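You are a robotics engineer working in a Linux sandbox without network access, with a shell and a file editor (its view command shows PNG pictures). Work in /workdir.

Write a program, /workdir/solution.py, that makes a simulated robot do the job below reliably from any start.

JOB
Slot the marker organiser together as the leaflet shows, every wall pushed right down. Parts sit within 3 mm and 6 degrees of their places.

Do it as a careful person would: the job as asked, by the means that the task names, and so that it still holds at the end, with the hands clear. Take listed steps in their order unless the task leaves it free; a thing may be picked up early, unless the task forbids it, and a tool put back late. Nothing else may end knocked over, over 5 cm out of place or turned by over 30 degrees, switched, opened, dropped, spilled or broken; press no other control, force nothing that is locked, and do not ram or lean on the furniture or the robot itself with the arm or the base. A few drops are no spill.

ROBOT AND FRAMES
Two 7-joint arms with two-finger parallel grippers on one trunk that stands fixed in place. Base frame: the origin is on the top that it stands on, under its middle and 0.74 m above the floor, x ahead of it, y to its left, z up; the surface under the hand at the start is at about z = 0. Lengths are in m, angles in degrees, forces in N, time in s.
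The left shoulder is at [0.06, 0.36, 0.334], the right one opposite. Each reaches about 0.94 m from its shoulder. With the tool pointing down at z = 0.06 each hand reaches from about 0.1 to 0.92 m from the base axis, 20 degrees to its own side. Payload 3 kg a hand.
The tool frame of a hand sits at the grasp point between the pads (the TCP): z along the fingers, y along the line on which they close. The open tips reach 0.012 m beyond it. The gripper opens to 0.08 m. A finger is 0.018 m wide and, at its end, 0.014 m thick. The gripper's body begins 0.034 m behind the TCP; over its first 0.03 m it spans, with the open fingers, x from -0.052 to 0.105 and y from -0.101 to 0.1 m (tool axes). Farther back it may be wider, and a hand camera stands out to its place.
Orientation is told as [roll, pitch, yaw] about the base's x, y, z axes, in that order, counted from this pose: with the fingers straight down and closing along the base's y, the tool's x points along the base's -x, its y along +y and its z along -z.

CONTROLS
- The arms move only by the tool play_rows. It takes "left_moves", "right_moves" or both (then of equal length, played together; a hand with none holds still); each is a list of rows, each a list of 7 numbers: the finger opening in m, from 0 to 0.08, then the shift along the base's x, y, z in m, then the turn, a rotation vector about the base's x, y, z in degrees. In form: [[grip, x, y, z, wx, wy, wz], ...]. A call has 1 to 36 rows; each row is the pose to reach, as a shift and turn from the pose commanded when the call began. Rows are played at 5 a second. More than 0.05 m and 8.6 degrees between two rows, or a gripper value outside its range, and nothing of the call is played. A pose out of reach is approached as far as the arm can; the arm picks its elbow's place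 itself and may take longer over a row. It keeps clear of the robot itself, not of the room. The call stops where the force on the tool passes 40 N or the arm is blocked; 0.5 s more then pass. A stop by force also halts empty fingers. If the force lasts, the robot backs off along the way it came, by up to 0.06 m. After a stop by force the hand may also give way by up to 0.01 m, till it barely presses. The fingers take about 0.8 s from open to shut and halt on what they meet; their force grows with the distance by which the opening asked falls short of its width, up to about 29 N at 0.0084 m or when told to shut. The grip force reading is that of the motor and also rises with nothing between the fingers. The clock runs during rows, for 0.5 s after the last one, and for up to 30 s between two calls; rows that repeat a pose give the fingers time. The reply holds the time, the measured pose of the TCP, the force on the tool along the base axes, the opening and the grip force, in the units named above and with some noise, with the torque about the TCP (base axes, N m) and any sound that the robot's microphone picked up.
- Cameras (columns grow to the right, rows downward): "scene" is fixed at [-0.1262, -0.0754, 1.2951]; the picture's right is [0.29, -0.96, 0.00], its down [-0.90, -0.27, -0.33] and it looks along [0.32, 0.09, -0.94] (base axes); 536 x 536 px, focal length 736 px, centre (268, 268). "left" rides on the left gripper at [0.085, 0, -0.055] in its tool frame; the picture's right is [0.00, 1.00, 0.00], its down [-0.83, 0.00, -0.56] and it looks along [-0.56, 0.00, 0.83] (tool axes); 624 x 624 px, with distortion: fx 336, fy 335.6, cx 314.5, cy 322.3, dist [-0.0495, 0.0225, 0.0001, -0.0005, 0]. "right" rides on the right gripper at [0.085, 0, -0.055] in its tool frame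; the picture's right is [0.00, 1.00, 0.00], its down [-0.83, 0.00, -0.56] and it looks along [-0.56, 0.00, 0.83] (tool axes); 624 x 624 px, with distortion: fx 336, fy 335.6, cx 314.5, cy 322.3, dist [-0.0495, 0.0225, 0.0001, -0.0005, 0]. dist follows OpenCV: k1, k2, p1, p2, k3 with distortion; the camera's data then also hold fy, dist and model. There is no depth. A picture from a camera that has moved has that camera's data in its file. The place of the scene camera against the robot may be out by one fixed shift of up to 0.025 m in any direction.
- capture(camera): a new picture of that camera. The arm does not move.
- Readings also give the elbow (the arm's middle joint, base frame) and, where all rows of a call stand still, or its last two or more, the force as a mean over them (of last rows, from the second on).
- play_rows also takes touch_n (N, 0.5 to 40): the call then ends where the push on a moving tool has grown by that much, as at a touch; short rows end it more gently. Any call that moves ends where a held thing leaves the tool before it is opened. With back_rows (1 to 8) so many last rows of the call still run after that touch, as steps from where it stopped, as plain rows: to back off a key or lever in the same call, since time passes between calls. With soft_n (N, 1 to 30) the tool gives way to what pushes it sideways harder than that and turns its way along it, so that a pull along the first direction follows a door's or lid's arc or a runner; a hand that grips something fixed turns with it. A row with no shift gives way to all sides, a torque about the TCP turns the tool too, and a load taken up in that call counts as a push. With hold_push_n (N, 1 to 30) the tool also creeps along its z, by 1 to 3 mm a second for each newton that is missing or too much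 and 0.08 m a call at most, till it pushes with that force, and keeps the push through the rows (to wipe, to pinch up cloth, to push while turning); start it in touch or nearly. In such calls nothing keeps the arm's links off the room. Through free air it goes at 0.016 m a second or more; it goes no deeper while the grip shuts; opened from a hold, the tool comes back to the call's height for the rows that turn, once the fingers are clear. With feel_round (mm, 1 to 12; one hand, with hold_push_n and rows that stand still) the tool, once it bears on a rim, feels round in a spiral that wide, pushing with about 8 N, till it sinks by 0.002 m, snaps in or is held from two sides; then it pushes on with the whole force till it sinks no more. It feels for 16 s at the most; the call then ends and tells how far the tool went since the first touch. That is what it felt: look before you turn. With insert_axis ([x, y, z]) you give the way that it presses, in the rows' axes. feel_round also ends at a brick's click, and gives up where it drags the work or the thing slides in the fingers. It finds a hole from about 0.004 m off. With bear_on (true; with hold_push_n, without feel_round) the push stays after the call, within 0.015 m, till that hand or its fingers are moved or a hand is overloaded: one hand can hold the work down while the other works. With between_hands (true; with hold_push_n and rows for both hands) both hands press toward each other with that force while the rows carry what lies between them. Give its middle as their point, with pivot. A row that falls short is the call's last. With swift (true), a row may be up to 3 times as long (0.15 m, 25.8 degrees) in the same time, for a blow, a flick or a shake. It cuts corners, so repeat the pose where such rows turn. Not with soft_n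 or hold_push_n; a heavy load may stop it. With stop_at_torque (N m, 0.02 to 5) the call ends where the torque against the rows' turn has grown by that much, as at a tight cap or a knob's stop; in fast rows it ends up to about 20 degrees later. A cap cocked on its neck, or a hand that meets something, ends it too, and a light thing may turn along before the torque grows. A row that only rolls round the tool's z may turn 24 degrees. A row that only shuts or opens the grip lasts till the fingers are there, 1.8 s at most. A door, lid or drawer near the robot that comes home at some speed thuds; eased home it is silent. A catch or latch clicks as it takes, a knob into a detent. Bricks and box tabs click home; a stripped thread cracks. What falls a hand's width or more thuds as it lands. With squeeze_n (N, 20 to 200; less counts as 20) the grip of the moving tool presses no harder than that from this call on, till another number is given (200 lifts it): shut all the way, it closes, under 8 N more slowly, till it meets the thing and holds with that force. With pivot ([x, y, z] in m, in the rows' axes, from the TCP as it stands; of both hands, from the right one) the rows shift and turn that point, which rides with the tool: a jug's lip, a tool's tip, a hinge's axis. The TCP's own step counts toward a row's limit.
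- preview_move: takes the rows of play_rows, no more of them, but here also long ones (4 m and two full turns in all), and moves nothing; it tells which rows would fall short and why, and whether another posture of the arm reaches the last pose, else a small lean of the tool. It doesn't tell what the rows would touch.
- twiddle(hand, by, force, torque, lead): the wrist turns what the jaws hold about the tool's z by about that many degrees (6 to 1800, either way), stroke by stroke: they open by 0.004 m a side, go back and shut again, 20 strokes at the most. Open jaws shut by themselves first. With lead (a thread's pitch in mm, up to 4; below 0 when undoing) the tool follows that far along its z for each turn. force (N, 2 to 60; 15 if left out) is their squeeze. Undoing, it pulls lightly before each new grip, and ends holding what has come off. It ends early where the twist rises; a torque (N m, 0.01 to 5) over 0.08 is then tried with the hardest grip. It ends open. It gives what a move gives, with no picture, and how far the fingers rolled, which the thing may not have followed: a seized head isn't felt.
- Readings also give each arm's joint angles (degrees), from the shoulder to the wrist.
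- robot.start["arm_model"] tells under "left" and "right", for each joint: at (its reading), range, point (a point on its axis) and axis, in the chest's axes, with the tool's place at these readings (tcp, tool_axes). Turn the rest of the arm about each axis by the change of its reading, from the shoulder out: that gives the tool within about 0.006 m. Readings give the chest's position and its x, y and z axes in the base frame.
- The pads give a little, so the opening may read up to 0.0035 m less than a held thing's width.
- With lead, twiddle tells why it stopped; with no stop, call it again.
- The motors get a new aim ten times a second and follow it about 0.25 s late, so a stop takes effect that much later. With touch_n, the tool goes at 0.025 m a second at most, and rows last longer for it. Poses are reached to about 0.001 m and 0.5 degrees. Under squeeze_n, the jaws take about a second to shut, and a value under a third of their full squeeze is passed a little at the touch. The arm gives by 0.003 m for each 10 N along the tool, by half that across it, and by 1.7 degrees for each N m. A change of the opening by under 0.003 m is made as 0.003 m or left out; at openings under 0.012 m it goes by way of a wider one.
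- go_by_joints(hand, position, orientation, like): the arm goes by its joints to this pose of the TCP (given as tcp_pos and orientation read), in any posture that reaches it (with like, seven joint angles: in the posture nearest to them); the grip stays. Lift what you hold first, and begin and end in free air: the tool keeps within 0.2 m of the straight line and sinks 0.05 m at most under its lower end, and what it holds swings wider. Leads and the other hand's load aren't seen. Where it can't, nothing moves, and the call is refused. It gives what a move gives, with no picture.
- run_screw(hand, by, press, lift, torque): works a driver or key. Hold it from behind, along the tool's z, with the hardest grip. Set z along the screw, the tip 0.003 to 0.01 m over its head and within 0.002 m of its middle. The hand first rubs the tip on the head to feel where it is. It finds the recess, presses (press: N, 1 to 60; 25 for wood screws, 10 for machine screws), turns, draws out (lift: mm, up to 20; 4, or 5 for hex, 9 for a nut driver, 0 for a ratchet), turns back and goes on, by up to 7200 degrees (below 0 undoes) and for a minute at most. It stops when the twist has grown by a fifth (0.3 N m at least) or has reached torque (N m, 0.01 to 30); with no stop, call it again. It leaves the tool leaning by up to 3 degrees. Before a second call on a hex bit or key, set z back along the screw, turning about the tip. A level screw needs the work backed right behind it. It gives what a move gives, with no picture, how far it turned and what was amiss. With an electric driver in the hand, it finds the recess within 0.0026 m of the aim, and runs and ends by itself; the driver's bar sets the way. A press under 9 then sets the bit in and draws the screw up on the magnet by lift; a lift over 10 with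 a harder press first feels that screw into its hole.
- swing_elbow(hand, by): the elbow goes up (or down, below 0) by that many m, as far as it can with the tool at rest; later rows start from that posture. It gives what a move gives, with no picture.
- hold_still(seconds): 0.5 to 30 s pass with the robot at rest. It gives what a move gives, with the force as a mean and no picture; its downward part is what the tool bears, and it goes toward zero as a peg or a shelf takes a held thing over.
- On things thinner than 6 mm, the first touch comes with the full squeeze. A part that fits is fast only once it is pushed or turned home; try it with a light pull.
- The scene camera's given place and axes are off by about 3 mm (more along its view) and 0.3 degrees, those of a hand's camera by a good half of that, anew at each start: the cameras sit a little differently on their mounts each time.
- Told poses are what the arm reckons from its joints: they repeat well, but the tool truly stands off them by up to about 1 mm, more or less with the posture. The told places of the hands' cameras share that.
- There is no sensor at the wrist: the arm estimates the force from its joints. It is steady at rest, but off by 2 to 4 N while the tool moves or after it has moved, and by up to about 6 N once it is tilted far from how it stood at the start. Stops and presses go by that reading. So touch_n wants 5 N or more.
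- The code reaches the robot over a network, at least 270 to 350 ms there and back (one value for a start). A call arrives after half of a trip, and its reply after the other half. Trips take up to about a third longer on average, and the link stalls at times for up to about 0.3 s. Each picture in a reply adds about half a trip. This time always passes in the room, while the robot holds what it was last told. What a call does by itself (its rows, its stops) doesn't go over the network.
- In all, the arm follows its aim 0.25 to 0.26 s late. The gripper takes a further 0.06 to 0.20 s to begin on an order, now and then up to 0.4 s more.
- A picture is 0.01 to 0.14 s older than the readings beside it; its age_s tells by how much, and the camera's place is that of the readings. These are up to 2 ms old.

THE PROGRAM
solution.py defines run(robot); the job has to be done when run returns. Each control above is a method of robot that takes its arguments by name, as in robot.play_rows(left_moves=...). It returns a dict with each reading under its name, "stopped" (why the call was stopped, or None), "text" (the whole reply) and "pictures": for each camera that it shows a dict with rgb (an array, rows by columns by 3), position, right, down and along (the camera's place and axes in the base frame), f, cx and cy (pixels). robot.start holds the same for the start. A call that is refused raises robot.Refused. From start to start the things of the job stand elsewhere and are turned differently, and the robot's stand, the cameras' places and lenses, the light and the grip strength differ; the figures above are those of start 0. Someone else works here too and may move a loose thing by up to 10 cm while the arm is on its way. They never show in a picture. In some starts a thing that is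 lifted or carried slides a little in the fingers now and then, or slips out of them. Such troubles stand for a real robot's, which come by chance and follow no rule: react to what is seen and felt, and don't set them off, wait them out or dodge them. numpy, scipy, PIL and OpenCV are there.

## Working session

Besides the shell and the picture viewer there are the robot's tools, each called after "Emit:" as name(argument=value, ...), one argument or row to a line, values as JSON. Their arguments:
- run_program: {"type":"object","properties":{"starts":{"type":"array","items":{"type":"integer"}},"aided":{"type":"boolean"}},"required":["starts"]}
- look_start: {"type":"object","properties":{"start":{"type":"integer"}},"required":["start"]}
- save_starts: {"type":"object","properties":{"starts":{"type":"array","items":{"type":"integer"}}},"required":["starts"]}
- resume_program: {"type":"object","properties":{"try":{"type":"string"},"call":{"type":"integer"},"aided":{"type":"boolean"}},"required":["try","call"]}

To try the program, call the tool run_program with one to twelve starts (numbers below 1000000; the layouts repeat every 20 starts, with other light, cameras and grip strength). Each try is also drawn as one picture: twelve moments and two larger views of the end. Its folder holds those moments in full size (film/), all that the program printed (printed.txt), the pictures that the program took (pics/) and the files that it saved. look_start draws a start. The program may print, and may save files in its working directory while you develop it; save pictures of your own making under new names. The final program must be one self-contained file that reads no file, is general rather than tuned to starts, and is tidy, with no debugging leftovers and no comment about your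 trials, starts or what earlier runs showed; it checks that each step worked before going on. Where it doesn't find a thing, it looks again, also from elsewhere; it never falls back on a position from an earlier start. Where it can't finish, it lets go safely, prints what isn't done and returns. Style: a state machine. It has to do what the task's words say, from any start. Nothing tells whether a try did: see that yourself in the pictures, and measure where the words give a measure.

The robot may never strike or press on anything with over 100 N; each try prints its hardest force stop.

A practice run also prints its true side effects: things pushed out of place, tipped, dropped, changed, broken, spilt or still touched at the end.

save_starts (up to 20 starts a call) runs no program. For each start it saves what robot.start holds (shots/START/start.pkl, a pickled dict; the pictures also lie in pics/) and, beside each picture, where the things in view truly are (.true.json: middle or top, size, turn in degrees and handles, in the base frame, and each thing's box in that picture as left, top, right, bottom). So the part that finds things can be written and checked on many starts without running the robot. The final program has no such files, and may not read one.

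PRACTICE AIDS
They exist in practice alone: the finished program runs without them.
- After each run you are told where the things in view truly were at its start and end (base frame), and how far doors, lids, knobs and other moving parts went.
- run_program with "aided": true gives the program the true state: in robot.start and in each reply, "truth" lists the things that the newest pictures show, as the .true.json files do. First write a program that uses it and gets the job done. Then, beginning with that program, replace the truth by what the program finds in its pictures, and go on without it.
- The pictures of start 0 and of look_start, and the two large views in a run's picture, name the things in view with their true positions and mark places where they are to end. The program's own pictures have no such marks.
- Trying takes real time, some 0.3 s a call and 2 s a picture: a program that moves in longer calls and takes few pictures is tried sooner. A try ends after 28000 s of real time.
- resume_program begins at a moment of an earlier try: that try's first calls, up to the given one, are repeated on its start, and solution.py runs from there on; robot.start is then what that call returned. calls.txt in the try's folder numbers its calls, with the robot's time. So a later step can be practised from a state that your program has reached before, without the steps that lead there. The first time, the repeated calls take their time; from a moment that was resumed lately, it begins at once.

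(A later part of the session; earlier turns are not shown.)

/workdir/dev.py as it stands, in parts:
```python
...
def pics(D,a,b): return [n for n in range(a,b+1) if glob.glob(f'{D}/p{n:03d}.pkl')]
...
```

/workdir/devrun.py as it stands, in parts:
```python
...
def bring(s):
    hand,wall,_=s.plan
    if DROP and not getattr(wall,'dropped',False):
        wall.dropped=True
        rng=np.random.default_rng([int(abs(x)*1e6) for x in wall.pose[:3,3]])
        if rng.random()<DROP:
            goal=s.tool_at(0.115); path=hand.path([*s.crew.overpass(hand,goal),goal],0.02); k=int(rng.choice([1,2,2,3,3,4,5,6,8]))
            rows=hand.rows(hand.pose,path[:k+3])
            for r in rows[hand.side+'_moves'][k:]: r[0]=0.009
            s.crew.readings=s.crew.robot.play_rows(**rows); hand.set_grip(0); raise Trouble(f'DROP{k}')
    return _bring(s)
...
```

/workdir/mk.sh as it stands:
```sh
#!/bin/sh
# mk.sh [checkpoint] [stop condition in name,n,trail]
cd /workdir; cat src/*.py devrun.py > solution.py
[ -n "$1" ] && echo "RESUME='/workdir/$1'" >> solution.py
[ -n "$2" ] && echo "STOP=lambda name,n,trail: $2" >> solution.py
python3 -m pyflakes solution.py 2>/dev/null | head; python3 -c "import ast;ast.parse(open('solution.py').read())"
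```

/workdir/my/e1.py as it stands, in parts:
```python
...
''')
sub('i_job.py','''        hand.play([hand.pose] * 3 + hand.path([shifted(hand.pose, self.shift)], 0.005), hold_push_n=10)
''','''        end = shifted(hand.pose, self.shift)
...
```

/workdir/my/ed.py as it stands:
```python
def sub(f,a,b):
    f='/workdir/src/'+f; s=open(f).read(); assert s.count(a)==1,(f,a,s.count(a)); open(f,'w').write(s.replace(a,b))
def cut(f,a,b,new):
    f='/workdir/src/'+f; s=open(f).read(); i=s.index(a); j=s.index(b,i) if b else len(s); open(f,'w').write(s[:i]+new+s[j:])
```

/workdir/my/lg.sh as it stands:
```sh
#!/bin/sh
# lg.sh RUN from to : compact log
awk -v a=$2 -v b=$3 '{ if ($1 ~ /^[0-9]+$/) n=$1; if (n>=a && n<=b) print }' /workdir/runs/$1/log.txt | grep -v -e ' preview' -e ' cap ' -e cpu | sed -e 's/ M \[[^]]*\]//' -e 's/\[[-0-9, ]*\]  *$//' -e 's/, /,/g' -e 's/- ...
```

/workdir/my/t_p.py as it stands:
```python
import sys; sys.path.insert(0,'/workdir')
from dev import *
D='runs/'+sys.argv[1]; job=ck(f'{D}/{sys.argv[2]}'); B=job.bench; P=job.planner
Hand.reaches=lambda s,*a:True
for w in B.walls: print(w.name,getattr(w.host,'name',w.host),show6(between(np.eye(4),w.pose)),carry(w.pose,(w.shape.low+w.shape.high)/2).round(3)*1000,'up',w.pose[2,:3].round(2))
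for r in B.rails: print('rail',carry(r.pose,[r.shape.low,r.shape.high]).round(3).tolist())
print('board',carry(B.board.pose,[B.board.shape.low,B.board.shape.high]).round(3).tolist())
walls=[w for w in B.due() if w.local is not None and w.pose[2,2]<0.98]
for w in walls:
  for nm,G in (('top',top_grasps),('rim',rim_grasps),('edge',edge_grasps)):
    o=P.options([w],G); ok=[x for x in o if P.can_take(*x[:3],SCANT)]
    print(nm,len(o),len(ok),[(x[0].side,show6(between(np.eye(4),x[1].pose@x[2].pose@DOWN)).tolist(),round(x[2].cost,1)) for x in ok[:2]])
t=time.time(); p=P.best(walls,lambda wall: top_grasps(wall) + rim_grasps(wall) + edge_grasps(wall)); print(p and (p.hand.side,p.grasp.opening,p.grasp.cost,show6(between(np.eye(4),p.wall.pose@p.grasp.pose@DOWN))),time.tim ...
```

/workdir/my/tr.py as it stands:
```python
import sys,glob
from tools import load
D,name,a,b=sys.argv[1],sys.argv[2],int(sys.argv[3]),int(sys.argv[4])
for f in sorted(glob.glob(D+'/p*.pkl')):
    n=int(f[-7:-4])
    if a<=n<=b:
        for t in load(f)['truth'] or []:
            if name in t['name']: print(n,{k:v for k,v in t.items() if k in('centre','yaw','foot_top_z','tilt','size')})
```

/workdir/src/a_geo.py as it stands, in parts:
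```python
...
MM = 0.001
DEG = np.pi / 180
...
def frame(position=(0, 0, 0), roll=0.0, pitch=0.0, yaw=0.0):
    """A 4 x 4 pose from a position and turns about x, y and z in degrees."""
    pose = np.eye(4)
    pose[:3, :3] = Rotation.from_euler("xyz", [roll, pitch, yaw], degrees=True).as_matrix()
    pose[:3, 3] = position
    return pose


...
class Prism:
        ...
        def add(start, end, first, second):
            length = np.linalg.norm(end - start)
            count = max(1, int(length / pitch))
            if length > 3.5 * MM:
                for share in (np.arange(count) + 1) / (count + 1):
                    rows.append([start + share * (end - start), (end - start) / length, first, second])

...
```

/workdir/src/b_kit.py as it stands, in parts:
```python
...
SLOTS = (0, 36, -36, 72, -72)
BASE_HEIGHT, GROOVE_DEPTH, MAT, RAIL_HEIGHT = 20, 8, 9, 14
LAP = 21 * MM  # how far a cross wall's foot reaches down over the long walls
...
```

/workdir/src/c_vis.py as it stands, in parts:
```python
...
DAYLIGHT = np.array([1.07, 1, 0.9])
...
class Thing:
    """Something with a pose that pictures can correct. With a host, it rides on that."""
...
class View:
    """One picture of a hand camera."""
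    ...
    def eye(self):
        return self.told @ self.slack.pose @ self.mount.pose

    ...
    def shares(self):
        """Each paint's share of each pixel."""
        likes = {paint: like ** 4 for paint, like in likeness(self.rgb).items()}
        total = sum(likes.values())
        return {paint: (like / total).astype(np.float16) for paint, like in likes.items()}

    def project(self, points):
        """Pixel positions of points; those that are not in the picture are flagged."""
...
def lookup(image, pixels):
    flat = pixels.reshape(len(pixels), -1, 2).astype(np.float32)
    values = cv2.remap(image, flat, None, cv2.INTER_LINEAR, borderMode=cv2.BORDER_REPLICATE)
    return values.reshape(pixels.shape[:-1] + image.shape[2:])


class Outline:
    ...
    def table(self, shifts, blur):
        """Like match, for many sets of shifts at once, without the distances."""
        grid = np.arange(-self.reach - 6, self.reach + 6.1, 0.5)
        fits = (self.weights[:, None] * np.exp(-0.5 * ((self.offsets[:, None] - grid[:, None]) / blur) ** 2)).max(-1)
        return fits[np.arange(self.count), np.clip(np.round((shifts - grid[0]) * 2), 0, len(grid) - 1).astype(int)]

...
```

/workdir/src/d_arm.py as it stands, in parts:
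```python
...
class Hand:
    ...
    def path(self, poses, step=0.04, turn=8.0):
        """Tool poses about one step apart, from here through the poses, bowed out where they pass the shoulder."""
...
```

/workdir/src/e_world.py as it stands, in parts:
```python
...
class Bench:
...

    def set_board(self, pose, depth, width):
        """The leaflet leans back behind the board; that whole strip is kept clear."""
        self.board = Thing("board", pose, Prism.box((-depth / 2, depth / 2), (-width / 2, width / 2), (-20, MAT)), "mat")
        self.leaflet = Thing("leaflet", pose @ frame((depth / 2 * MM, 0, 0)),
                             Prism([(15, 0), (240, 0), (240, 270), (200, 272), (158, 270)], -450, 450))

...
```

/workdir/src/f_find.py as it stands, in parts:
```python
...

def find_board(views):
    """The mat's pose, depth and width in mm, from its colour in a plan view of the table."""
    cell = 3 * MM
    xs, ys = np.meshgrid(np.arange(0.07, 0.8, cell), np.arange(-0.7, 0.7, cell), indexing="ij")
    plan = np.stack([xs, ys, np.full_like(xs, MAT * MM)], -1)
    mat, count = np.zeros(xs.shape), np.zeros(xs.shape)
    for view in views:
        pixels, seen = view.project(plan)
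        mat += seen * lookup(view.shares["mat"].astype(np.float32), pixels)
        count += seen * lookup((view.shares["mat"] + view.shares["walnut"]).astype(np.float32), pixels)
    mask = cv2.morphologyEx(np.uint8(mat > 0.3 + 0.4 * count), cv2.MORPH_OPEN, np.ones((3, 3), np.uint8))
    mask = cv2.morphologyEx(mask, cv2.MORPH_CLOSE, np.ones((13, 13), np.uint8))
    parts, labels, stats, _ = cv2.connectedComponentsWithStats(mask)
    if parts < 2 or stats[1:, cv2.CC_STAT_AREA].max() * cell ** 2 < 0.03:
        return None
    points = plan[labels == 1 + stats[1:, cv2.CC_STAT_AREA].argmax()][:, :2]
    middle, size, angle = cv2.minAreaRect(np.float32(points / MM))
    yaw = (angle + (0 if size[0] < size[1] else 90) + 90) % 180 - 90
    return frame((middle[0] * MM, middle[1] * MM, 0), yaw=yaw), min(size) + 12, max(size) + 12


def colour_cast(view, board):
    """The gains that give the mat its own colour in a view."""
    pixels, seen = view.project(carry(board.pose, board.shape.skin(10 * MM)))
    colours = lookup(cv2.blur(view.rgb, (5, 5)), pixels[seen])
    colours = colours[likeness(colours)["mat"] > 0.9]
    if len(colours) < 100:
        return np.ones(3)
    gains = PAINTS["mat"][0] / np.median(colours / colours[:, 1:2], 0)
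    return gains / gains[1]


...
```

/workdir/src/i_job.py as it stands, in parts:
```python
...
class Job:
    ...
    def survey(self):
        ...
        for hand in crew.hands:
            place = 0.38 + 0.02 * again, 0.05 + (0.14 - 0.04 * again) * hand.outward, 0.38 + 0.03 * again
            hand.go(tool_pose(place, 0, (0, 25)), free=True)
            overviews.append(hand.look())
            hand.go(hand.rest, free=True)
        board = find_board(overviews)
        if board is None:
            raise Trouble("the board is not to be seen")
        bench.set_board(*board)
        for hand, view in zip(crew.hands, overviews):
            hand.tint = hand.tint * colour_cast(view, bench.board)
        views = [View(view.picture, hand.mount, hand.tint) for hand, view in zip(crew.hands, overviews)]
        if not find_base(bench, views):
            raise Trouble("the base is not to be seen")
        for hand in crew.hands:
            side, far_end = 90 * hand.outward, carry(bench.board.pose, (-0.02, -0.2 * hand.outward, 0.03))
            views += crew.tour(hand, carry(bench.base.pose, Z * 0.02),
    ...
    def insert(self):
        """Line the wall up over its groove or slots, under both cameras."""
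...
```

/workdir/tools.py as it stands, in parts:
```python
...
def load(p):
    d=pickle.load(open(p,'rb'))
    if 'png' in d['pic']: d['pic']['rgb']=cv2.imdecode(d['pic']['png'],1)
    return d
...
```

Emit:
resume_program(
  try="041_start14",
  call=986,
  aided=true,
)

```text
start 14: the program ran to its end; ended at 2271 s after 159 calls; force stops 0; side effects: none; picture: runs/042_start14/film.png
truly, at the start (base frame, m): yellow long wall middle [0.311, 0.272, 0.034], turned -90.0 degrees; orange long wall middle [0.187, 0.272, 0.041], turned -90.0 degrees; red long wall middle [0.373, 0.272, 0.048], turned -90.0 degrees; blue long wall middle [0.249, 0.272, 0.055], turned -90.0 degrees; sloping cross wall middle [0.265, -0.088, 0.052], turned 0.0 degrees; sloping cross wall middle [0.265, -0.128, 0.052], turned -180.0 degrees; sloping cross wall middle [0.265, -0.168, 0.052], turned 0.0 degrees; sloping cross wall middle [0.265, -0.208, 0.052], turned 0.0 degrees; sloping cross wall middle [0.265, -0.248, 0.052], turned -180.0 degrees; organiser leaflet middle [0.588, 0.034, 0.133], turned -90.0 degrees; organiser work board middle [0.305, 0.05, 0.012], turned -90.0 degrees
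truly, at the end (base frame, m): yellow long wall middle [0.214, 0.051, 0.046], turned -90.0 degrees; orange long wall middle [0.254, 0.051, 0.053], turned -90.0 degrees; red long wall middle [0.294, 0.051, 0.06], turned -90.0 degrees; blue long wall middle [0.333, 0.051, 0.067], turned -90.0 degrees; sloping cross wall middle [0.274, 0.051, 0.074], turned 0.0 degrees; sloping cross wall middle [0.274, 0.123, 0.073], turned 0.0 degrees; sloping cross wall middle [0.274, 0.087, 0.074], turned 0.0 degrees; sloping cross wall middle [0.275, 0.015, 0.073], turned 0.0 degrees; sloping cross wall middle [0.275, -0.021, 0.072], turned 0.0 degrees
 recover look_again Lc hand_over inspect finish
```

```bash
cd /workdir; cat > my/moved.py <<'EOF'
import glob,re,pickle,os,sys,numpy as np
for d in sorted(glob.glob('/workdir/runs/0[3-9]*')):
    ps=sorted(glob.glob(d+'/p*.pkl'),key=lambda p:int(re.findall(r'p(\d+)\.pkl',p)[0]))
    prev={}; out=[]
    for p in ps:
        for t in pickle.load(open(p,'rb'))['truth'] or []:
            if 'wall' not in t['name']:
                c=np.array(t['centre'])
                if t['name'] in prev and np.abs(c-prev[t['name']]).max()>0.008: out.append((os.path.basename(p),t['name'],(c-prev[t['name']]).round(3).tolist()))
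                prev[t['name']]=c
    if out: print(d[-11:],out)
EOF
python3 my/moved.py; sh my/lg.sh 041_start19 0 60 200 | grep -E "==|!!|cpu"; grep -h '!!' runs/0[34]*/log.txt | cut -c1-70 | sed 's/row [0-9]*//' | sort | uniq -c | sort -rn
```

```text
040_start23 [('p853.pkl', 'grooved organiser base', [0.008, -0.001, 0.0])]
== survey 0
     20 !! there is no way to take the cross wall
     12 !! stopped in  (left hand): the arm was blocked (forearm on somet
      8 !! there is no way to take the orange
      8 !! there is no way to take the blue
      8 !! stopped in  (right hand): the held thing left the tool; the co
      4 !! the right hand fell short
      3 !! there is no way to take the yellow
      3 !! there is no way to take the red
      3 !! the cross wall is not where it was
      3 !! stopped in  (left hand): the held thing left the tool; the com
      3 !! stopped in  (left hand): the arm was blocked; the commanded po
      3 !! DROP4
      3 !! DROP3
      3 !! DROP2
      3 !! DROP1
      2 !! DROP6
      2 !! DROP5
      1 !! the yellow is not in the hand as expected
      1 !! stopped in  (right hand): the held thing left the tool; the c
      1 !! stopped in  (left hand): the arm was blocked (forearm on some
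      1 !! DROP8
```

```bash
cd /workdir; grep -l 'cross wall is not where it was' runs/0[34]*/log.txt; sh my/lg.sh 040_start23 883 888 200; python3 my/tr.py runs/040_start23 cross 870 890 | grep -v "'centre': \[0.32[3-6]" | sort -u | head; ls runs/041_start19 | grep ck_0[0-9][0-9]_; python3 my/t_p.py 041_start19 $(ls runs/041_start19 | grep look_again | head -1)
```

```text
runs/035_start40/log.txt
runs/040_start23/log.txt
== pick 883 left cross wall [0,0.0,54.7,-34.0,0,0.0]
884 l 12 [0.3742,0.0618,0.3493] [10.9,11.1,-43.6] F [1.1,-0.7,0.1] w 0.028 
885 l swing_elbow [0.3744,0.0623,0.3494] [10.7,11.0,-43.9] F [1.0,-1.1,0.1] w 0.028 
886 l 11 [0.3121,-0.2304,0.0996] [27.5,0.6,0.2] F [1.0,-0.2,0.5] w 0.028 
!! the cross wall is not where it was
== recover 887
888 l 4 [0.3129,-0.2618,0.1621] [27.5,0.7,0.2] F [0.6,-0.4,-1.0] w 0.028 
== look_again 888
876 {'centre': [0.316, -0.193, 0.03], 'size': [0.15, 0.004, 0.087], 'yaw': 1.0, 'tilt': 75, 'foot_top_z': [0.016, 0.044]}
876 {'centre': [0.317, -0.349, 0.052], 'size': [0.15, 0.004, 0.087], 'yaw': -180.0, 'tilt': 0, 'foot_top_z': [0.009, 0.096]}
877 {'centre': [0.316, -0.193, 0.03], 'size': [0.15, 0.004, 0.087], 'yaw': 1.0, 'tilt': 75, 'foot_top_z': [0.016, 0.044]}
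877 {'centre': [0.317, -0.349, 0.052], 'size': [0.15, 0.004, 0.087], 'yaw': -180.0, 'tilt': 0, 'foot_top_z': [0.009, 0.096]}
887 {'centre': [0.316, -0.193, 0.03], 'size': [0.15, 0.004, 0.087], 'yaw': 1.0, 'tilt': 75, 'foot_top_z': [0.016, 0.044]}
887 {'centre': [0.317, -0.349, 0.052], 'size': [0.15, 0.004, 0.087], 'yaw': -180.0, 'tilt': 0, 'foot_top_z': [0.009, 0.096]}
ck_000_survey.ck
ck_061_look_again.ck
ck_092_choose.ck
ck_093_pick.ck
cross wall None [265.   -88.37   8.61  -0.26  -0.12  -0.21] [265. -88.  52.] up [ 0. -0.  1.]
cross wall None [ 264.85 -168.59    8.66   -0.51   -0.09   -0.21] [ 265. -168.   52.] up [ 0.   -0.01  1.  ]
cross wall None [ 264.41 -248.46    8.99    0.22    0.15  179.85] [ 265. -248.   53.] up [0. 0. 1.]
cross wall None [ 264.61 -128.34    8.7     0.41    0.36  179.95] [ 265. -128.   52.] up [0. 0. 1.]
cross wall None [ 264.88 -208.46    9.     -0.31   -0.22   -0.17] [ 265. -208.   53.] up [ 0.   -0.01  1.  ]
rail [[0.218, -0.263, 0.009], [0.231, -0.073, 0.022]]
rail [[0.298, -0.264, 0.009], [0.311, -0.073, 0.023]]
board [[0.151, -0.268, -0.02], [0.457, 0.215, 0.009]]
None 4.00543212890625e-05
```

```bash
cd /workdir; sed -n 20,80p dev.py; sh my/lg.sh 041_start19 0 20 150 | head -30; grep -n cap runs/041_start19/log.txt | head -3
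```

```text
    v.screens=[x for s in ('left','right') for x in hand_solids(tool_pose_r(r,s),r[s+'_gripper_width'])]
    return v
def tool_pose_r(reply,side):
    return frame(reply[side+'_tcp_pos'],*reply[side+'_orientation'])@np.diag([-1,1,-1,1.])
def from_truth(t):
    n=t['name']; c=t['centre']
    if 'base' in n: return Thing('base',frame([c[0],c[1],0.009],yaw=t['yaw']+90),base_plate(),'walnut')
    if 'cross' in n: return Thing('cross',frame([c[0],c[1],t['foot_top_z'][0]],yaw=t['yaw']),cross_wall(),'birch')
    if 'long' in n: k=n.split()[0]; return Thing(k,frame([c[0],c[1],t['foot_top_z'][0]],yaw=t['yaw']),long_wall(HEIGHTS[k]),k)
def wire(view,items,scale=1.5):
    im=cv2.resize(view.picture['rgb'][:,:,::-1],None,fx=scale,fy=scale,interpolation=cv2.INTER_CUBIC)
    for pose,shape,col in items:
        uv,ok=view.project(carry(pose,shape.edges[:,0]))
        for p in uv[ok]: cv2.circle(im,tuple(np.round(((p+.5)*scale-.5)*8).astype(int)),7,col,-1,cv2.LINE_AA,3)
    return np.rot90(im,2).copy()

def setup(D):
    mounts={s:Thing('m',np.eye(4)) for s in('left','right')}; V=lambda n:dview(load(f'{D}/{n}.pkl'),mounts)
    B=Bench(); tops=[V('left_top'),V('right_top')]; B.set_board(*find_board(tops))
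    for v in tops: v.mount.tint=DAYLIGHT*colour_cast(v,B.board)
    T={}
    for n in ('left_top','right_top'):
        for t in load(f'{D}/{n}.pkl')['truth']: T[(t['name'],tuple(t['centre']))]=t
    return B,mounts,V,list(T.values())

Wall.last_seen=None
class FakeRobot: pass
def ck(path):
    G=globals(); robot=FakeRobot()
    class U(pickle.Unpickler):
        def persistent_load(s,i): return robot if i=='robot' else G[i]
    return U(open(path,'rb')).load()
def jviews(job,D,ns):
    H={h.side:h for h in job.crew.hands}; out=[]
    for n in ns:
        d=load(f'{D}/p{n:03d}.pkl'); h=H[d['side']]; v=View(d['pic'],h.mount,h.tint); r=d['reply']; v.n=n; v.truth=d['truth']
        v.screens=[x for s in ('left','right') for x in hand_solids(tool_pose_r(r,s),r[s+'_gripper_width'])]; out.append(v)
    return out
def pics(D,a,b): return [n for n in range(a,b+1) if glob.glob(f'{D}/p{n:03d}.pkl')]
def wsheet(views,things,cols=3,scale=0.8,out='my/c.png'):
    ims=[]
    for v in views:
        im=wire(v,[(t.pose,t.shape,(0,255,0)) for t in things],scale); cv2.putText(im,str(v.n),(5,18),0,0.6,(0,0,255),2); ims.append(im)
    while len(ims)%cols: ims.append(ims[0]*0)
    cv2.imwrite(out,np.vstack([np.hstack(ims[i:i+cols]) for i in range(0,len(ims),cols)]))
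== survey 0
1 l 8 [0.5467,0.3405,0.4561] [-0.1,-0.3,-38.7] F [-1.2,-1.5,-0.4] w 0.08 
2 l 8 [0.4498,0.4204,0.5793] [0.1,-0.2,-100.0] F [0.3,-0.9,-1.0] w 0.08 
3 r 8 [0.4982,-0.2735,0.4568] [-0.2,-0.1,38.7] F [-1.7,-1.2,-2.4] w 0.08 
4 r 8 [0.4496,-0.4206,0.5809] [0,-0.1,100.1] F [-0.8,-1.2,-2.6] w 0.08 
5 r swing_elbow [0.45,-0.4199,0.5801] [0.2,-0.1,100.1] F [-1.4,-0.3,-3.2] w 0.08 
6 l 8 [0.4153,0.3046,0.4803] [-9.5,8.2,-50.8] F [-2.3,-2.0,1.3] w 0.08 
7 l 8 [0.3794,0.1894,0.3804] [-0.1,25.1,-0.2] F [-1.1,-2.6,1.4] w 0.08 
9 l 8 [0.4151,0.3056,0.4802] [-10.0,8.0,-51.2] F [-0.9,-1.4,0.5] w 0.08 
10 l 8 [0.4503,0.4212,0.58] [-0.1,0,-100.5] F [-0.4,-1.0,0.5] w 0.08 
11 r 8 [0.4152,-0.2549,0.4804] [9.3,8.3,50.7] F [-1.3,-1.3,-0.6] w 0.08 
12 r 8 [0.3795,-0.0896,0.3804] [-0.5,25.2,-0.5] F [-1.5,-0.6,-3.5] w 0.08 
14 r 8 [0.4154,-0.2562,0.4807] [9.9,7.7,50.8] F [-1.3,-1.2,-2.2] w 0.08 
15 r 8 [0.4502,-0.4208,0.5797] [0.2,-0.4,100.6] F [-1.1,-0.6,-1.2] w 0.08 
16 l 8 [0.3673,0.2353,0.3903] [-0.9,1.0,-49.7] F [0.3,-1.1,-0.9] w 0.08 
17 l swing_elbow [0.3675,0.2353,0.3905] [-1.0,1.0,-49.9] F [0.1,-1.1,-1.0] w 0.08 
18 l 8 [0.2833,0.0499,0.2009] [0.2,3.0,0.1] F [-0.6,-0.2,0.4] w 0.08 
19 l swing_elbow [0.2831,0.0503,0.1999] [0.2,3.0,0] F [-0.3,-1.2,0.2] w 0.08 
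9:8 cap left
14:13 cap right
21:20 cap left
```

```bash
cd /workdir; cat src/c_vis.py
```

```text
# ---------------------------------------------------------------- seeing

PAINTS = {
    "blue": [(40, 58, 165), (60, 82, 185)],
    "red": [(130, 34, 33), (150, 60, 60)],
    "orange": [(145, 72, 25), (160, 90, 42)],
    "yellow": [(135, 120, 33), (150, 135, 52)],
    "birch": [(100, 84, 55), (100, 87, 62)],
    "walnut": [(94, 69, 46), (100, 77, 55), (100, 83, 66)],
    "mat": [(43, 52, 49)],
    "white": [(100, 101, 100), (92, 100, 108)],
}
DAYLIGHT = np.array([1.07, 1, 0.9])


def likeness(rgb):
    """For each paint, from 0 to 1: how well colours pass for it, compared with the other paints."""
    hue = unit(rgb + 1)
    misses = {name: 2 - 2 * (hue @ unit(np.array(shades, np.float32)).T).max(-1) for name, shades in PAINTS.items()}
    least = np.min(list(misses.values()), 0)
    return {name: np.exp((least - miss) / (2 * 0.05 ** 2)) for name, miss in misses.items()}


class Thing:
    """Something with a pose that pictures can correct. With a host, it rides on that."""

    def __init__(self, name, pose, shape=None, paint=None, host=None):
        self.name, self.local, self.shape, self.paint, self.host = name, pose, shape, paint, host

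    @property
    def pose(self):
        return self.local if self.host is None else self.host.pose @ self.local

    def points(self):
        return np.vstack([self.shape.edges[:, 0], self.shape.inside(4 * MM)])

    def put(self, pose, host=None):
        self.host, self.local = host, pose if host is None else inv(host.pose) @ pose


class View:
    """One picture of a hand camera."""

    def __init__(self, picture, mount, tint):
        self.picture, self.mount = picture, mount
        self.told = np.eye(4)
        self.told[:3] = np.transpose([picture[key] for key in ("right", "down", "along", "position")])
        u, _, vt = np.linalg.svd(self.told[:3, :3])
        self.told[:3, :3] = u @ vt
        self.slack = Thing("slack", np.eye(4))
        self.rgb = cv2.GaussianBlur(np.float32(picture["rgb"] * tint), (0, 0), 0.6)
        self.screens = []

    @property
    def eye(self):
        return self.told @ self.slack.pose @ self.mount.pose

    def shares(self):
        """Each paint's share of each pixel."""
        likes = {paint: like ** 4 for paint, like in likeness(self.rgb).items()}
        total = sum(likes.values())
        return {paint: (like / total).astype(np.float16) for paint, like in likes.items()}

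    def project(self, points):
        """Pixel positions of points; those that are not in the picture are flagged."""
        local = carry(inv(self.eye), points)
        depth = np.maximum(local[..., 2], 1e-3)
        x, y = local[..., 0] / depth, local[..., 1] / depth
        r2 = np.minimum(x * x + y * y, 4)
        k1, k2, p1, p2, k3 = self.picture.get("dist", np.zeros(5))
        radial = 1 + r2 * (k1 + r2 * (k2 + r2 * k3))
        u = self.picture["cx"] + self.picture["f"] * (x * radial + 2 * p1 * x * y + p2 * (r2 + 2 * x * x))
        v = self.picture["cy"] + self.picture.get("fy", self.picture["f"]) * (
            y * radial + p1 * (r2 + 2 * y * y) + 2 * p2 * x * y)
        rows, columns = self.rgb.shape[:2]
        return np.stack([u, v], -1), (depth > 0.01) & (u > 3) & (u < columns - 4) & (v > 3) & (v < rows - 4)

    def hidden(self, points, things):
        """Which points are hidden by the hands or by the given things."""
        eye = self.eye[:3, 3]
        lifted = points + 1.0 * MM * unit(eye - points)
        hidden = np.zeros(len(points), bool)
        solids = [(pose, shape, 1.5 * MM) for pose, shape in self.screens]
        for pose, shape, margin in solids + [(thing.pose, thing.shape, -0.1 * MM) for thing in things]:
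            back = inv(pose)
            if shape.distance(carry(back, eye)) > 3 * MM:
                hidden |= shape.blocks(carry(back, lifted), carry(back, eye), margin)
        return hidden


def lookup(image, pixels):
    flat = pixels.reshape(len(pixels), -1, 2).astype(np.float32)
    values = cv2.remap(image, flat, None, cv2.INTER_LINEAR, borderMode=cv2.BORDER_REPLICATE)
    return values.reshape(pixels.shape[:-1] + image.shape[2:])


class Outline:
    """The visible edge points of a thing in a view, each with the picture's edges near it."""

    def __init__(self, thing, view, scene, reach):
        self.thing, self.view, self.reach = thing, view, reach
        edges, turn = thing.shape.edges, thing.pose[:3, :3]
        points, eye = carry(thing.pose, edges[:, 0]), view.eye
        facing = np.einsum("nkj,nj->nk", edges[:, 2:] @ turn.T, unit(eye[:3, 3] - points)) > 0
        across = (np.abs(edges[:, 1, 1]) > 0.9) & (thing.shape.field is not None)
        keep = view.project(points)[1] & facing.any(1) & (across | ~facing.all(1))
        keep[keep] = ~view.hidden(points[keep], scene)
        self.count = int(keep.sum())
        if not self.count:
            return
        edges, points, across, crease = edges[keep], points[keep], across[keep], facing[keep].all(1)
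        self.points = points
        self.pixels = view.project(points)[0]
        slopes = np.stack([view.project(points + 1e-5 * axis)[0] - self.pixels for axis in (X, Y, Z)], -1) / 1e-5
        along = np.einsum("nij,nj->ni", slopes, edges[:, 1] @ turn.T)
        tangent = unit(along)
        self.normal = tangent[:, ::-1] * [1, -1]
        gain = np.einsum("ni,nij->nj", self.normal, slopes)
        outward, darker = (edges[:, 2] + edges[:, 3]) @ turn.T, (edges[:, 2] - edges[:, 3]) @ turn.T
        outward[crease] = -darker[crease] * darker[crease, 2:]
        sign = np.sign((gain * outward).sum(1) + 1e-12)[:, None]
        self.normal, self.gain = self.normal * sign, gain * sign
        length = np.linalg.norm(along, axis=1) * MM
        self.trust = np.where(across, np.clip(2 * length - 2, 0, 5), np.minimum(length, 1))
        self.find_edges(tangent, across)

    def find_edges(self, tangent, across):
        """Edges where the thing's paint ends. Across a wall's rim, a step into the shade counts as well."""
        steps = np.arange(-self.reach - 3, self.reach + 3.1, 0.5)
        line = self.pixels[:, None] + steps[:, None] * self.normal[:, None]
        profile = np.mean([lookup(self.view.rgb, line + k * tangent[:, None]) for k in (-1.5, 0, 1.5)], 0)
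        slope = (profile[:, 6:-2] - profile[:, 2:-6]) / 2
        inside, outside = (likeness(part)[self.thing.paint] for part in (profile[:, :-8], profile[:, 8:]))
        shade = slope @ unit(np.array(PAINTS[self.thing.paint][0]))
        plain = ~across[:, None] | (shade > 0)
        strength = np.sqrt(np.maximum((slope ** 2).sum(-1) - 0.85 * plain * shade ** 2, 0))
        before, here, after = strength[:, :-2], strength[:, 1:-1], strength[:, 2:]
        weight = (here > before) * (here >= after) * here ** 2 / (here ** 2 + 1.5 ** 2)
        weight *= (inside * (1 - 0.7 * plain * outside))[:, 1:-1]
        place = steps[5:-5] + 0.25 * (before - after) / np.minimum(before - 2 * here + after, -1e-6)
        best = np.argsort(-weight, 1)[:, :3 + self.reach // 6]
        self.offsets = np.take_along_axis(place, best, 1)
        self.weights = np.take_along_axis(weight, best, 1)

    def table(self, shifts, blur):
        """Like match, for many sets of shifts at once, without the distances."""
        grid = np.arange(-self.reach - 6, self.reach + 6.1, 0.5)
        fits = (self.weights[:, None] * np.exp(-0.5 * ((self.offsets[:, None] - grid[:, None]) / blur) ** 2)).max(-1)
        return fits[np.arange(self.count), np.clip(np.round((shifts - grid[0]) * 2), 0, len(grid) - 1).astype(int)]

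    def match(self, shifts, blur):
        """For shifts along the normals: how well each point meets an edge, and how far off that is."""
        misses = self.offsets - shifts[..., None]
        fits = self.weights * np.exp(-0.5 * (misses / blur) ** 2)
        best = fits.argmax(-1)[..., None]
        return np.take_along_axis(fits, best, -1)[..., 0], np.take_along_axis(misses, best, -1)[..., 0]

    def slopes(self, variable):
        """How the points shift along their normals with a step of a pose, or None if they do not."""
        if variable in (self.thing, self.thing.host):
            pose, sign = variable.pose, 1
        elif variable in (self.view.mount, self.view.slack):
            pose, sign = self.view.eye, -1
        else:
            return None
        gain = sign * self.gain @ pose[:3, :3]
        return np.c_[gain, np.cross(carry(inv(pose), self.points), gain)]


def outlines(things, views, scene, reach):
    found = [Outline(thing, view, scene, reach) for thing in things for view in views]
    return [outline for outline in found if outline.count]


def search(variable, lines, sigma, pivot=(0, 0, 0)):
    """Shift a pose to where the outlines meet most edges, by sampling steps of shrinking size."""
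    basis = np.eye(6)
    basis[3:, :3] = np.cross(pivot, np.eye(3))
    basis *= sigma[:, None]
    slopes = [basis @ line.slopes(variable).T for line in lines]
    best = np.zeros((1, 6))
    for size, count, blur in ((1, 2500, 2.5), (0.25, 1200, 1.5), (0.08, 600, 1.0)):
        steps = best[np.arange(count) % len(best)] + RNG.normal(size=(count, 6)) * size
        steps[:len(best)] = best
        score = -0.5 * (steps ** 2).sum(1)
        for line, slope in zip(lines, slopes):
            score += line.table(steps @ slope, blur) @ line.trust
        best = steps[np.argsort(-score)[:12]]
    variable.local = variable.local @ nudge(best[0] @ basis)


def refine(things, views, scene, priors, reaches=(4, 3)):
    """Least squares on the matched edges. Priors map each free pose to its mean and standard deviations."""
    free = list(priors)
    stiffness = np.concatenate([priors[variable][1] ** -2.0 for variable in free])
    for reach in reaches:
        lines = outlines(things, views, scene, reach)
        slopes = [np.hstack([np.zeros((line.count, 6)) if line.slopes(v) is None else line.slopes(v) for v in free])
                  for line in lines]
        drift = np.concatenate([between(priors[variable][0], variable.local) for variable in free])
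        step = np.zeros(len(drift))
        for blur in reach * np.array([0.6, 0.45, 0.3, 0.25, 0.25]):
            normal, pull = np.diag(stiffness), -stiffness * (drift + step)
            for line, slope in zip(lines, slopes):
                weight, miss = line.match(slope @ step, blur)
                weighted = slope.T * weight * line.trust
                normal, pull = normal + weighted @ slope, pull + weighted @ miss
            step += np.linalg.solve(normal, pull)
        for i, variable in enumerate(free):
            variable.local = variable.local @ nudge(step[6 * i:6 * i + 6])


def support(things, views, scene):
    """The share of the visible edge points that lie on edges of the pictures, and their number."""
    lines = outlines(things, views, scene, 3)
    total = sum(line.trust.sum() for line in lines)
    return sum(line.match(np.zeros(line.count), 1.2)[0] @ line.trust for line in lines) / (total + 1e-6), total
```

```bash
cd /workdir; cat > my/t_b.py <<'EOF'
import sys; sys.path.insert(0,'/workdir')
from dev import *
def tops(D):
    ns=pics(D,0,16)[:2]; out=[]
    for n in ns:
        d=load(f'{D}/p{n:03d}.pkl'); v=View(d['pic'],Thing('m',np.eye(4)),DAYLIGHT); v.truth=d['truth']; v.n=n; out.append(v)
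    return out
if __name__=='__main__':
  for D in sorted(glob.glob('runs/0[2-9]*')):
    if not glob.glob(D+'/ck_000_survey.ck'): continue
    vs=tops(D)
    if len(vs)<2: continue
    b=find_board(vs); t=[t for v in vs for t in v.truth or [] if 'board' in t['name']][0]
    print(D[5:],(b[0][:2,3]*1000-np.array(t['centre'][:2])*1000).round(),round(b[1]),round(b[2]),round(np.arctan2(b[0][1,0],b[0][0,0])/DEG,1),t['size'])
  vs=tops('runs/041_start19')
  cv2.imwrite('my/c.png',np.vstack([np.hstack([v.picture['rgb'][::-1,::-1,::-1] for v in vs]),np.hstack([np.uint8(255*np.dstack([v.shares['walnut'],v.shares['mat'],v.shares['white']]))[::-1,::-1] for v in vs])]))
EOF
python3 my/t_b.py
```

```text
027_start43 [-2. -0.] 309 639 0.0 [0.64, 0.31, 0.023]
028_start43 [-2. -2.] 309 636 0.0 [0.64, 0.31, 0.023]
029_start43 [-2. -0.] 309 639 0.0 [0.64, 0.31, 0.023]
030_start43 [-2. -2.] 309 636 0.0 [0.64, 0.31, 0.023]
031_start43 [-2. -2.] 309 636 0.0 [0.64, 0.31, 0.023]
032_start25 [ 0. -1.] 306 642 0.0 [0.64, 0.31, 0.023]
032_start43 [-2. -2.] 309 636 0.0 [0.64, 0.31, 0.023]
033_start43 [-2. -2.] 309 636 0.0 [0.64, 0.31, 0.023]
035_start25 [ 0. -1.] 306 642 0.0 [0.64, 0.31, 0.023]
035_start40 [-4.  0.] 312 636 0.0 [0.64, 0.31, 0.023]
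036_start11 [-2. -4.] 309 636 0.0 [0.64, 0.31, 0.023]
036_start12 [-2. -1.] 309 636 0.0 [0.64, 0.31, 0.023]
036_start17 [-2.  0.] 309 639 0.0 [0.64, 0.31, 0.023]
036_start8 [-1.  0.] 312 636 0.0 [0.64, 0.31, 0.023]
037_start28 [-2.  2.] 309 639 0.0 [0.64, 0.31, 0.023]
037_start37 [-2.  2.] 309 636 0.0 [0.64, 0.31, 0.023]
038_start23 [-3.  1.] 312 642 0.0 [0.64, 0.31, 0.023]
038_start24 [ 0. -2.] 312 639 0.0 [0.64, 0.31, 0.023]
038_start41 [ 0. -0.] 309 639 0.0 [0.64, 0.31, 0.023]
038_start47 [-3. -0.] 312 639 0.0 [0.64, 0.31, 0.023]
041_start10 [-1.  0.] 312 642 0.0 [0.64, 0.31, 0.023]
041_start14 [-1. -2.] 312 639 0.0 [0.64, 0.31, 0.023]
041_start16 [ 0. -1.] 312 642 0.0 [0.64, 0.31, 0.023]
041_start19 [ -1. -76.] 306 483 0.0 [0.64, 0.31, 0.023]
```

View /workdir/my/c.png

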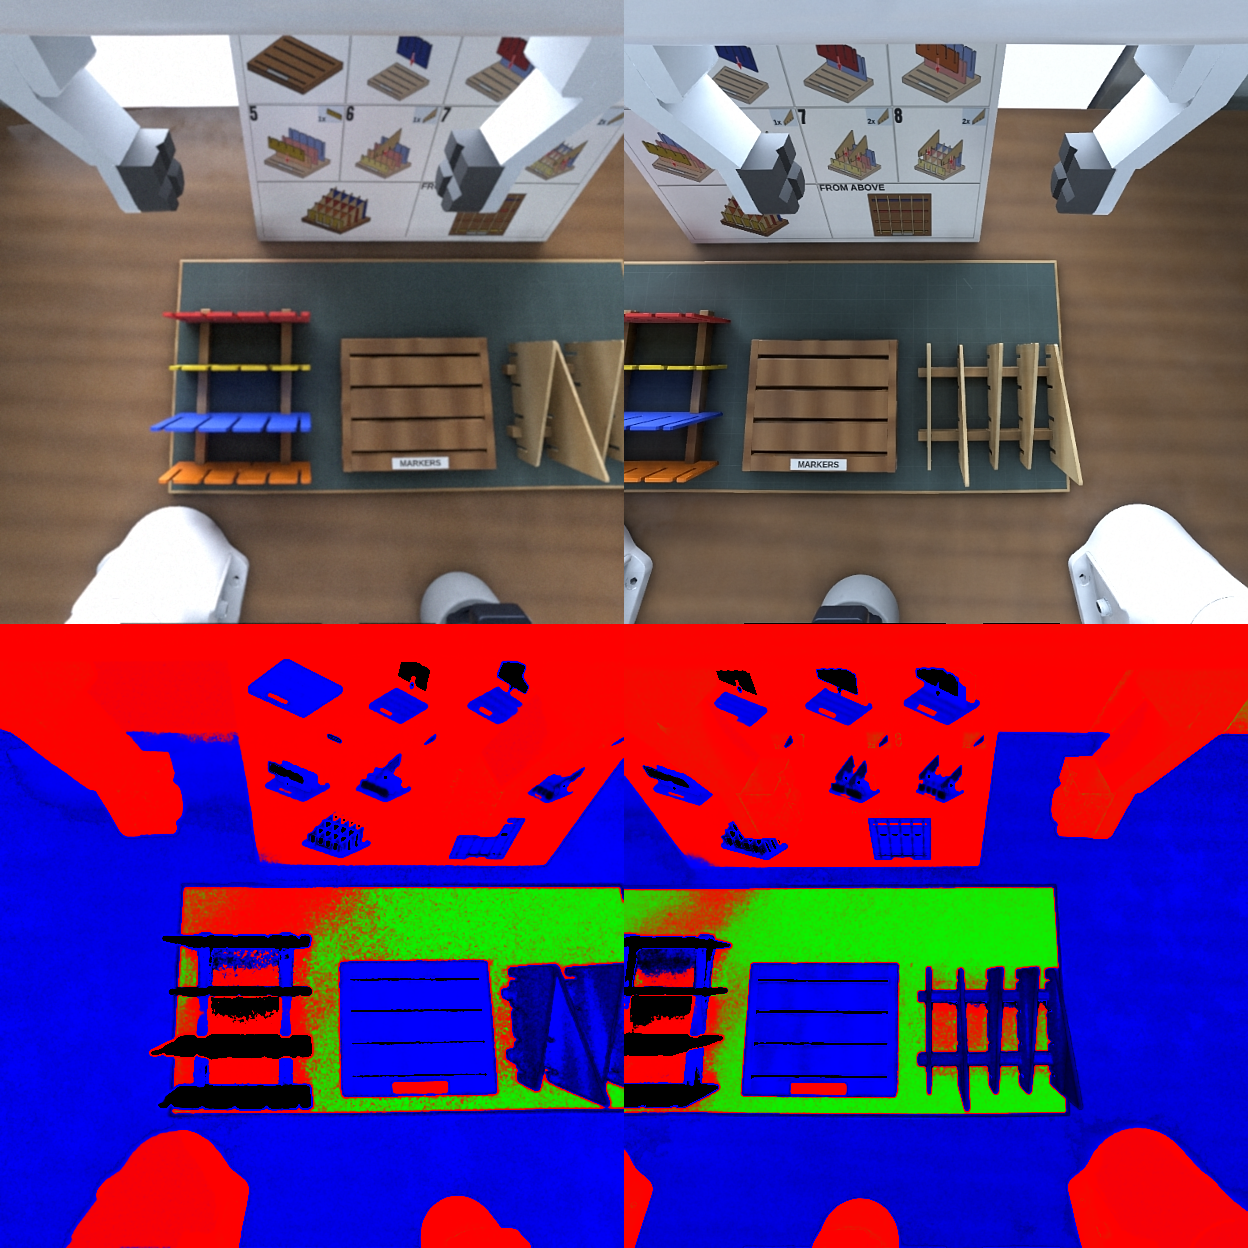

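```bash
cd /workdir; python3 - <<'EOF'
import sys; sys.path.insert(0,'/workdir/my')
from ed import *
sub('f_find.py','''        pixels, seen = view.project(plan)
        mat += seen * lookup(view.shares["mat"].astype(np.float32), pixels)
        count += seen * lookup((view.shares["mat"] + view.shares["walnut"]).astype(np.float32), pixels)
''','''        pixels, seen = view.project(plan)
        grey, wood, light = (lookup(np.float32(image), pixels) for image in (
            view.shares["mat"] + view.shares["white"], view.shares["walnut"], view.rgb[..., 1]))
        dark = light < 1.15 * np.median(light[seen & (wood > 0.9)])
        mat += seen * grey * dark
        count += seen * (grey * dark + wood)
''')
sub('f_find.py','''"""The mat's pose, depth and width in mm, from its colour in a plan view of the table."""''','''"""The mat's pose, depth and width in mm. In a plan view it is what is grey, and no lighter than the table."""''')
EOF
cat > my/t_b2.py <<'EOF'
import sys; sys.path.insert(0,'/workdir'); sys.path.insert(0,'/workdir/my')
from t_b import *
rng=np.random.default_rng(0); seen=set()
for D in sorted(glob.glob('runs/0[2-9]*')):
    if not glob.glob(D+'/ck_000_survey.ck') or D[9:] in seen: continue
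    vs=tops(D); seen.add(D[9:])
    if len(vs)<2: continue
    t=[t for v in vs for t in v.truth or [] if 'board' in t['name']][0]; out=[]
    for k in range(5):
        ws=[View(v.picture,v.mount,DAYLIGHT*(1+(k>0)*rng.uniform(-.06,.06,3))) for v in vs]
        b=find_board(ws); out.append([*(b[0][:2,3]*1000-np.array(t['centre'][:2])*1000).round().astype(int).tolist(),round(b[1]),round(b[2])] if b else None)
    v=vs[0]; g=v.rgb[...,1]
    print(D[5:],out,[round(float(np.median(g[v.shares[n]>0.9]))) for n in('mat','walnut','white')])
EOF
python3 my/t_b2.py
```

```text
027_start43 [[74, -10, 459, 657], [78, -10, 468, 657], [78, 49, 468, 540], [78, 0, 468, 639], [74, -10, 459, 657]] [53, 75, 144]
032_start25 [[70, 0, 453, 639], [-42, 0, 222, 639], [94, -1, 495, 642], [-44, 204, 219, 225], [93, -1, 498, 642]] [102, 106, 204]
035_start40 [[-4, 0, 312, 642], [-48, -2, 225, 633], [-4, -3, 312, 636], [-4, 0, 312, 642], [-4, 0, 312, 642]] [82, 85, 152]
036_start11 [[104, -34, 519, 702], [104, -37, 519, 702], [72, -34, 456, 702], [64, 7, 440, 619], [104, 7, 519, 621]] [73, 88, 156]
036_start12 [[75, 11, 462, 660], [74, 11, 459, 660], [74, 11, 459, 660], [74, 11, 459, 660], [74, 10, 459, 657]] [85, 105, 178]
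036_start17 [[100, -28, 513, 702], [100, -30, 513, 699], [76, -28, 465, 702], [76, 0, 465, 639], [100, -28, 513, 702]] [90, 91, 158]
036_start8 [[-1, 0, 312, 636], [-1, 0, 312, 636], [-1, 0, 312, 636], [-1, 0, 312, 636], [-1, 6, 312, 624]] [62, 69, 160]
037_start28 [[-2, 2, 315, 645], [-1, 2, 312, 645], [-1, 1, 312, 645], [17, 2, 348, 645], [-2, 0, 315, 642]] [75, 83, 169]
037_start37 [[72, 2, 456, 642], [76, -28, 465, 702], [72, 2, 456, 642], [72, 0, 456, 639], [74, 2, 459, 642]] [58, 66, 157]
038_start23 [[106, 1, 531, 642], [108, -2, 534, 636], [88, -8, 532, 653], [71, 1, 458, 639], [104, 1, 525, 642]] [116, 101, 207]
038_start24 [[99, -2, 510, 639], [99, -2, 510, 639], [99, -2, 510, 639], [34, -2, 381, 639], [99, -2, 510, 639]] [56, 65, 149]
038_start41 [[0, 1, 309, 642], [0, 0, 309, 639], [-1, 1, 312, 642], [-1, 0, 312, 639], [107, 1, 522, 642]] [57, 69, 172]
038_start47 [[99, 0, 516, 639], [98, 1, 513, 642], [93, 0, 504, 639], [-4, 0, 309, 639], [69, -1, 455, 640]] [86, 70, 166]
041_start10 [[17, 0, 348, 648], [-2, 2, 309, 645], [-1, 2, 312, 645], [18, 2, 351, 645], [-1, 2, 312, 645]] [84, 92, 192]
041_start14 [[-1, 0, 312, 642], [-1, 0, 312, 642], [-1, 0, 312, 642], [-1, -2, 312, 639], [-1, 0, 312, 642]] [62, 70, 157]
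041_start16 [[75, -35, 465, 713], [0, -1, 312, 642], [76, -36, 465, 711], [75, -36, 468, 711], [75, -36, 468, 711]] [73, 91, 183]
041_start19 [[-2, 2, 309, 639], [-2, 2, 309, 639], [-2, 2, 309, 639], [-2, 0, 309, 636], [-2, 0, 309, 636]] [64, 91, 172]
```

```bash
cd /workdir; python3 - <<'EOF'
import sys; sys.path.insert(0,'/workdir/my')
from ed import *
cut('f_find.py','def find_board(views):','def colour_cast(','''def find_board(views):
    """The board's pose, or None. In a plan view it is an oblong of the mat's colour, with the table's all round it."""
    cell = 3 * MM
    xs, ys = np.meshgrid(np.arange(-0.1, 0.8, cell), np.arange(-0.7, 0.7, cell), indexing="ij")
    plan = np.stack([xs, ys, np.full_like(xs, MAT * MM)], -1)
    total, count = np.zeros(xs.shape), np.zeros(xs.shape)
    for view in views:
        pixels, seen = view.project(plan)
        total += seen * lookup(np.float32(view.shares["mat"] + 0.3 * view.shares["white"] - view.shares["walnut"]), pixels)
        count += seen
    image, fits = np.float32(total / np.maximum(count, 1)), []
    around = np.dstack([*np.mgrid[-125:126, -125:126], np.zeros((251, 251))]) * cell
    for yaw in range(-90, 90):
        beyond = (np.abs(around @ frame(yaw=yaw)[:3, :3]) / MM - np.divide(BOARD, 2))[..., :2].max(-1)
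        bands = [(beyond > inner) & (beyond < outer) for inner, outer in ((-60, -5), (-15, -5), (-5, 10))]
        kernel = sum(sign * band / band.sum() for sign, band in zip((1, 1, -1), bands))
        score = cv2.filter2D(image, -1, np.float32(kernel), borderType=cv2.BORDER_CONSTANT)
        fits.append((score.max(), frame(plan.reshape(-1, 3)[score.argmax()] * [1, 1, 0], yaw=yaw)))
    score, pose = max(fits, key=lambda fit: fit[0])
    return pose if score > 0.9 else None


''')
sub('b_kit.py','BASE_HEIGHT, GROOVE_DEPTH,','BOARD = (310, 640, MAT_PLACEHOLDER)\nBASE_HEIGHT, GROOVE_DEPTH,')
sub('b_kit.py','BOARD = (310, 640, MAT_PLACEHOLDER)\n','BOARD = (310, 640)\n')
sub('f_find.py','(np.abs(around @ frame(yaw=yaw)[:3, :3]) / MM - np.divide(BOARD, 2))[..., :2].max(-1)','(np.abs(around @ frame(yaw=yaw)[:2, :2]) / MM - np.divide(BOARD, 2)).max(-1)')
sub('f_find.py','around = np.dstack([*np.mgrid[-125:126, -125:126], np.zeros((251, 251))]) * cell','around = np.dstack(np.mgrid[-125:126, -125:126]) * cell')
sub('e_world.py','''    def set_board(self, pose, depth, width):
        """The leaflet leans back behind the board; that whole strip is kept clear."""
''','''    def set_board(self, pose):
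        """The leaflet leans back behind the board; that whole strip is kept clear."""
        depth, width = BOARD
''')
sub('i_job.py','bench.set_board(*board)','bench.set_board(board)')
EOF
sed -i 's/return pose if score > 0.9 else None/global SC; SC=score; return pose if score > 0.9 else None/' src/f_find.py
cat > my/t_b2.py <<'EOF'
import sys; sys.path.insert(0,'/workdir'); sys.path.insert(0,'/workdir/my')
from t_b import *
import dev
rng=np.random.default_rng(0); seen=set()
for D in sorted(glob.glob('runs/0[2-9]*')):
    if not glob.glob(D+'/ck_000_survey.ck') or D[9:] in seen: continue
    vs=tops(D); seen.add(D[9:])
    if len(vs)<2: continue
    t=[t for v in vs for t in v.truth or [] if 'board' in t['name']][0]; out=[]
    for k in range(4):
        ws=[View(v.picture,v.mount,DAYLIGHT*(1+(k>0)*rng.uniform(-.06,.06,3))) for v in vs]
        t0=time.time(); b=find_board(ws); out.append([*(b[:2,3]*1000-np.array(t['centre'][:2])*1000).round().astype(int).tolist(),round(np.arctan2(b[1,0],b[0,0])/DEG),round(float(dev.SC),1)] if b is not None else round(float(dev.SC),2))
    print(D[5:],out,round(time.time()-t0,1))
EOF
python3 my/t_b2.py
```

```text
027_start43 [[-2, -2, 0, 1.9], [-2, -2, 0, 1.8], [-2, -2, 0, 1.6], [-2, -2, 0, 1.7]] 2.6
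032_start25 [[1, -1, 0, 1.8], [1, -1, 0, 1.7], [1, -1, 0, 1.7], [1, -1, 0, 1.7]] 2.4
035_start40 [[-3, 0, 0, 1.7], [-3, 0, 0, 1.6], [-3, 0, 0, 1.7], [-3, 0, 0, 1.6]] 2.5
036_start11 [[-2, -4, 0, 1.8], [-2, -4, 0, 1.6], [-2, -4, 0, 1.5], [-2, -4, 0, 1.8]] 2.5
036_start12 [[-2, -1, 0, 1.8], [-2, -1, 0, 1.7], [-2, -1, 0, 1.8], [-2, -1, 0, 1.7]] 2.5
036_start17 [[1, -1, 0, 1.8], [-2, -1, 0, 1.8], [-2, -1, 0, 1.8], [-2, -1, 0, 1.8]] 2.5
036_start8 [[0, 0, 0, 1.7], [0, 0, 0, 1.5], [0, 0, 0, 1.7], [0, 0, 0, 1.5]] 2.5
037_start28 [[-3, 0, 0, 1.7], [-3, 3, 0, 1.8], [-3, 0, 0, 1.7], [-3, 0, 0, 1.6]] 2.5
037_start37 [[1, 2, 0, 1.8], [1, 2, 0, 1.7], [1, 2, 0, 1.7], [1, 2, 0, 1.6]] 2.4
038_start23 [[-2, -2, 0, 1.7], [-2, -2, 0, 1.6], [-2, -2, 0, 1.6], [-2, -2, 0, 1.5]] 2.7
038_start24 [[-2, 0, 0, 1.9], [-2, 0, 0, 1.8], [-2, 0, 0, 1.8], [-2, 0, 0, 1.8]] 2.5
038_start41 [[0, 1, 0, 1.7], [0, 1, 0, 1.6], [0, 1, 0, 1.6], [0, 1, 0, 1.5]] 2.5
038_start47 [[-2, 1, 0, 1.8], [-2, 1, 0, 1.8], [-2, 1, 0, 1.8], [-2, 1, 0, 1.8]] 2.5
041_start10 [[-3, 0, 0, 1.6], [-3, 0, 0, 1.5], [-3, 0, 0, 1.6], [-3, 0, 0, 1.5]] 2.6
041_start14 [[0, 0, 0, 1.7], [0, -3, 0, 1.7], [0, 0, 0, 1.6], [0, 0, 0, 1.7]] 2.6
041_start16 [[-2, -1, 0, 1.6], [-2, -1, 0, 1.5], [-2, -1, 0, 1.3], [-2, -1, 0, 1.5]] 2.5
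041_start19 [[-3, 0, 0, 1.6], [-3, 0, 0, 1.5], [-3, 0, 0, 1.2], [-3, 0, 0, 1.3]] 2.5
```

```bash
cd /workdir; sed -i 's/global SC; SC=score; return pose/return pose/' src/f_find.py; grep -n "return pose if score" src/f_find.py; sed -i 's/rng.choice(\[1,2,2,3,3,4,5,6,8\])/rng.choice([2,3,3,4,4,5,5,6,7])/' devrun.py; ./mk.sh "" "trail.count('[')-trail.count('DROP')-trail.count('left the tool')>=4 or n>1500"; echo "DROP=0.5" >> solution.py; cp -r src src_bak_1900
```

```text
33:    return pose if score > 0.9 else None
```

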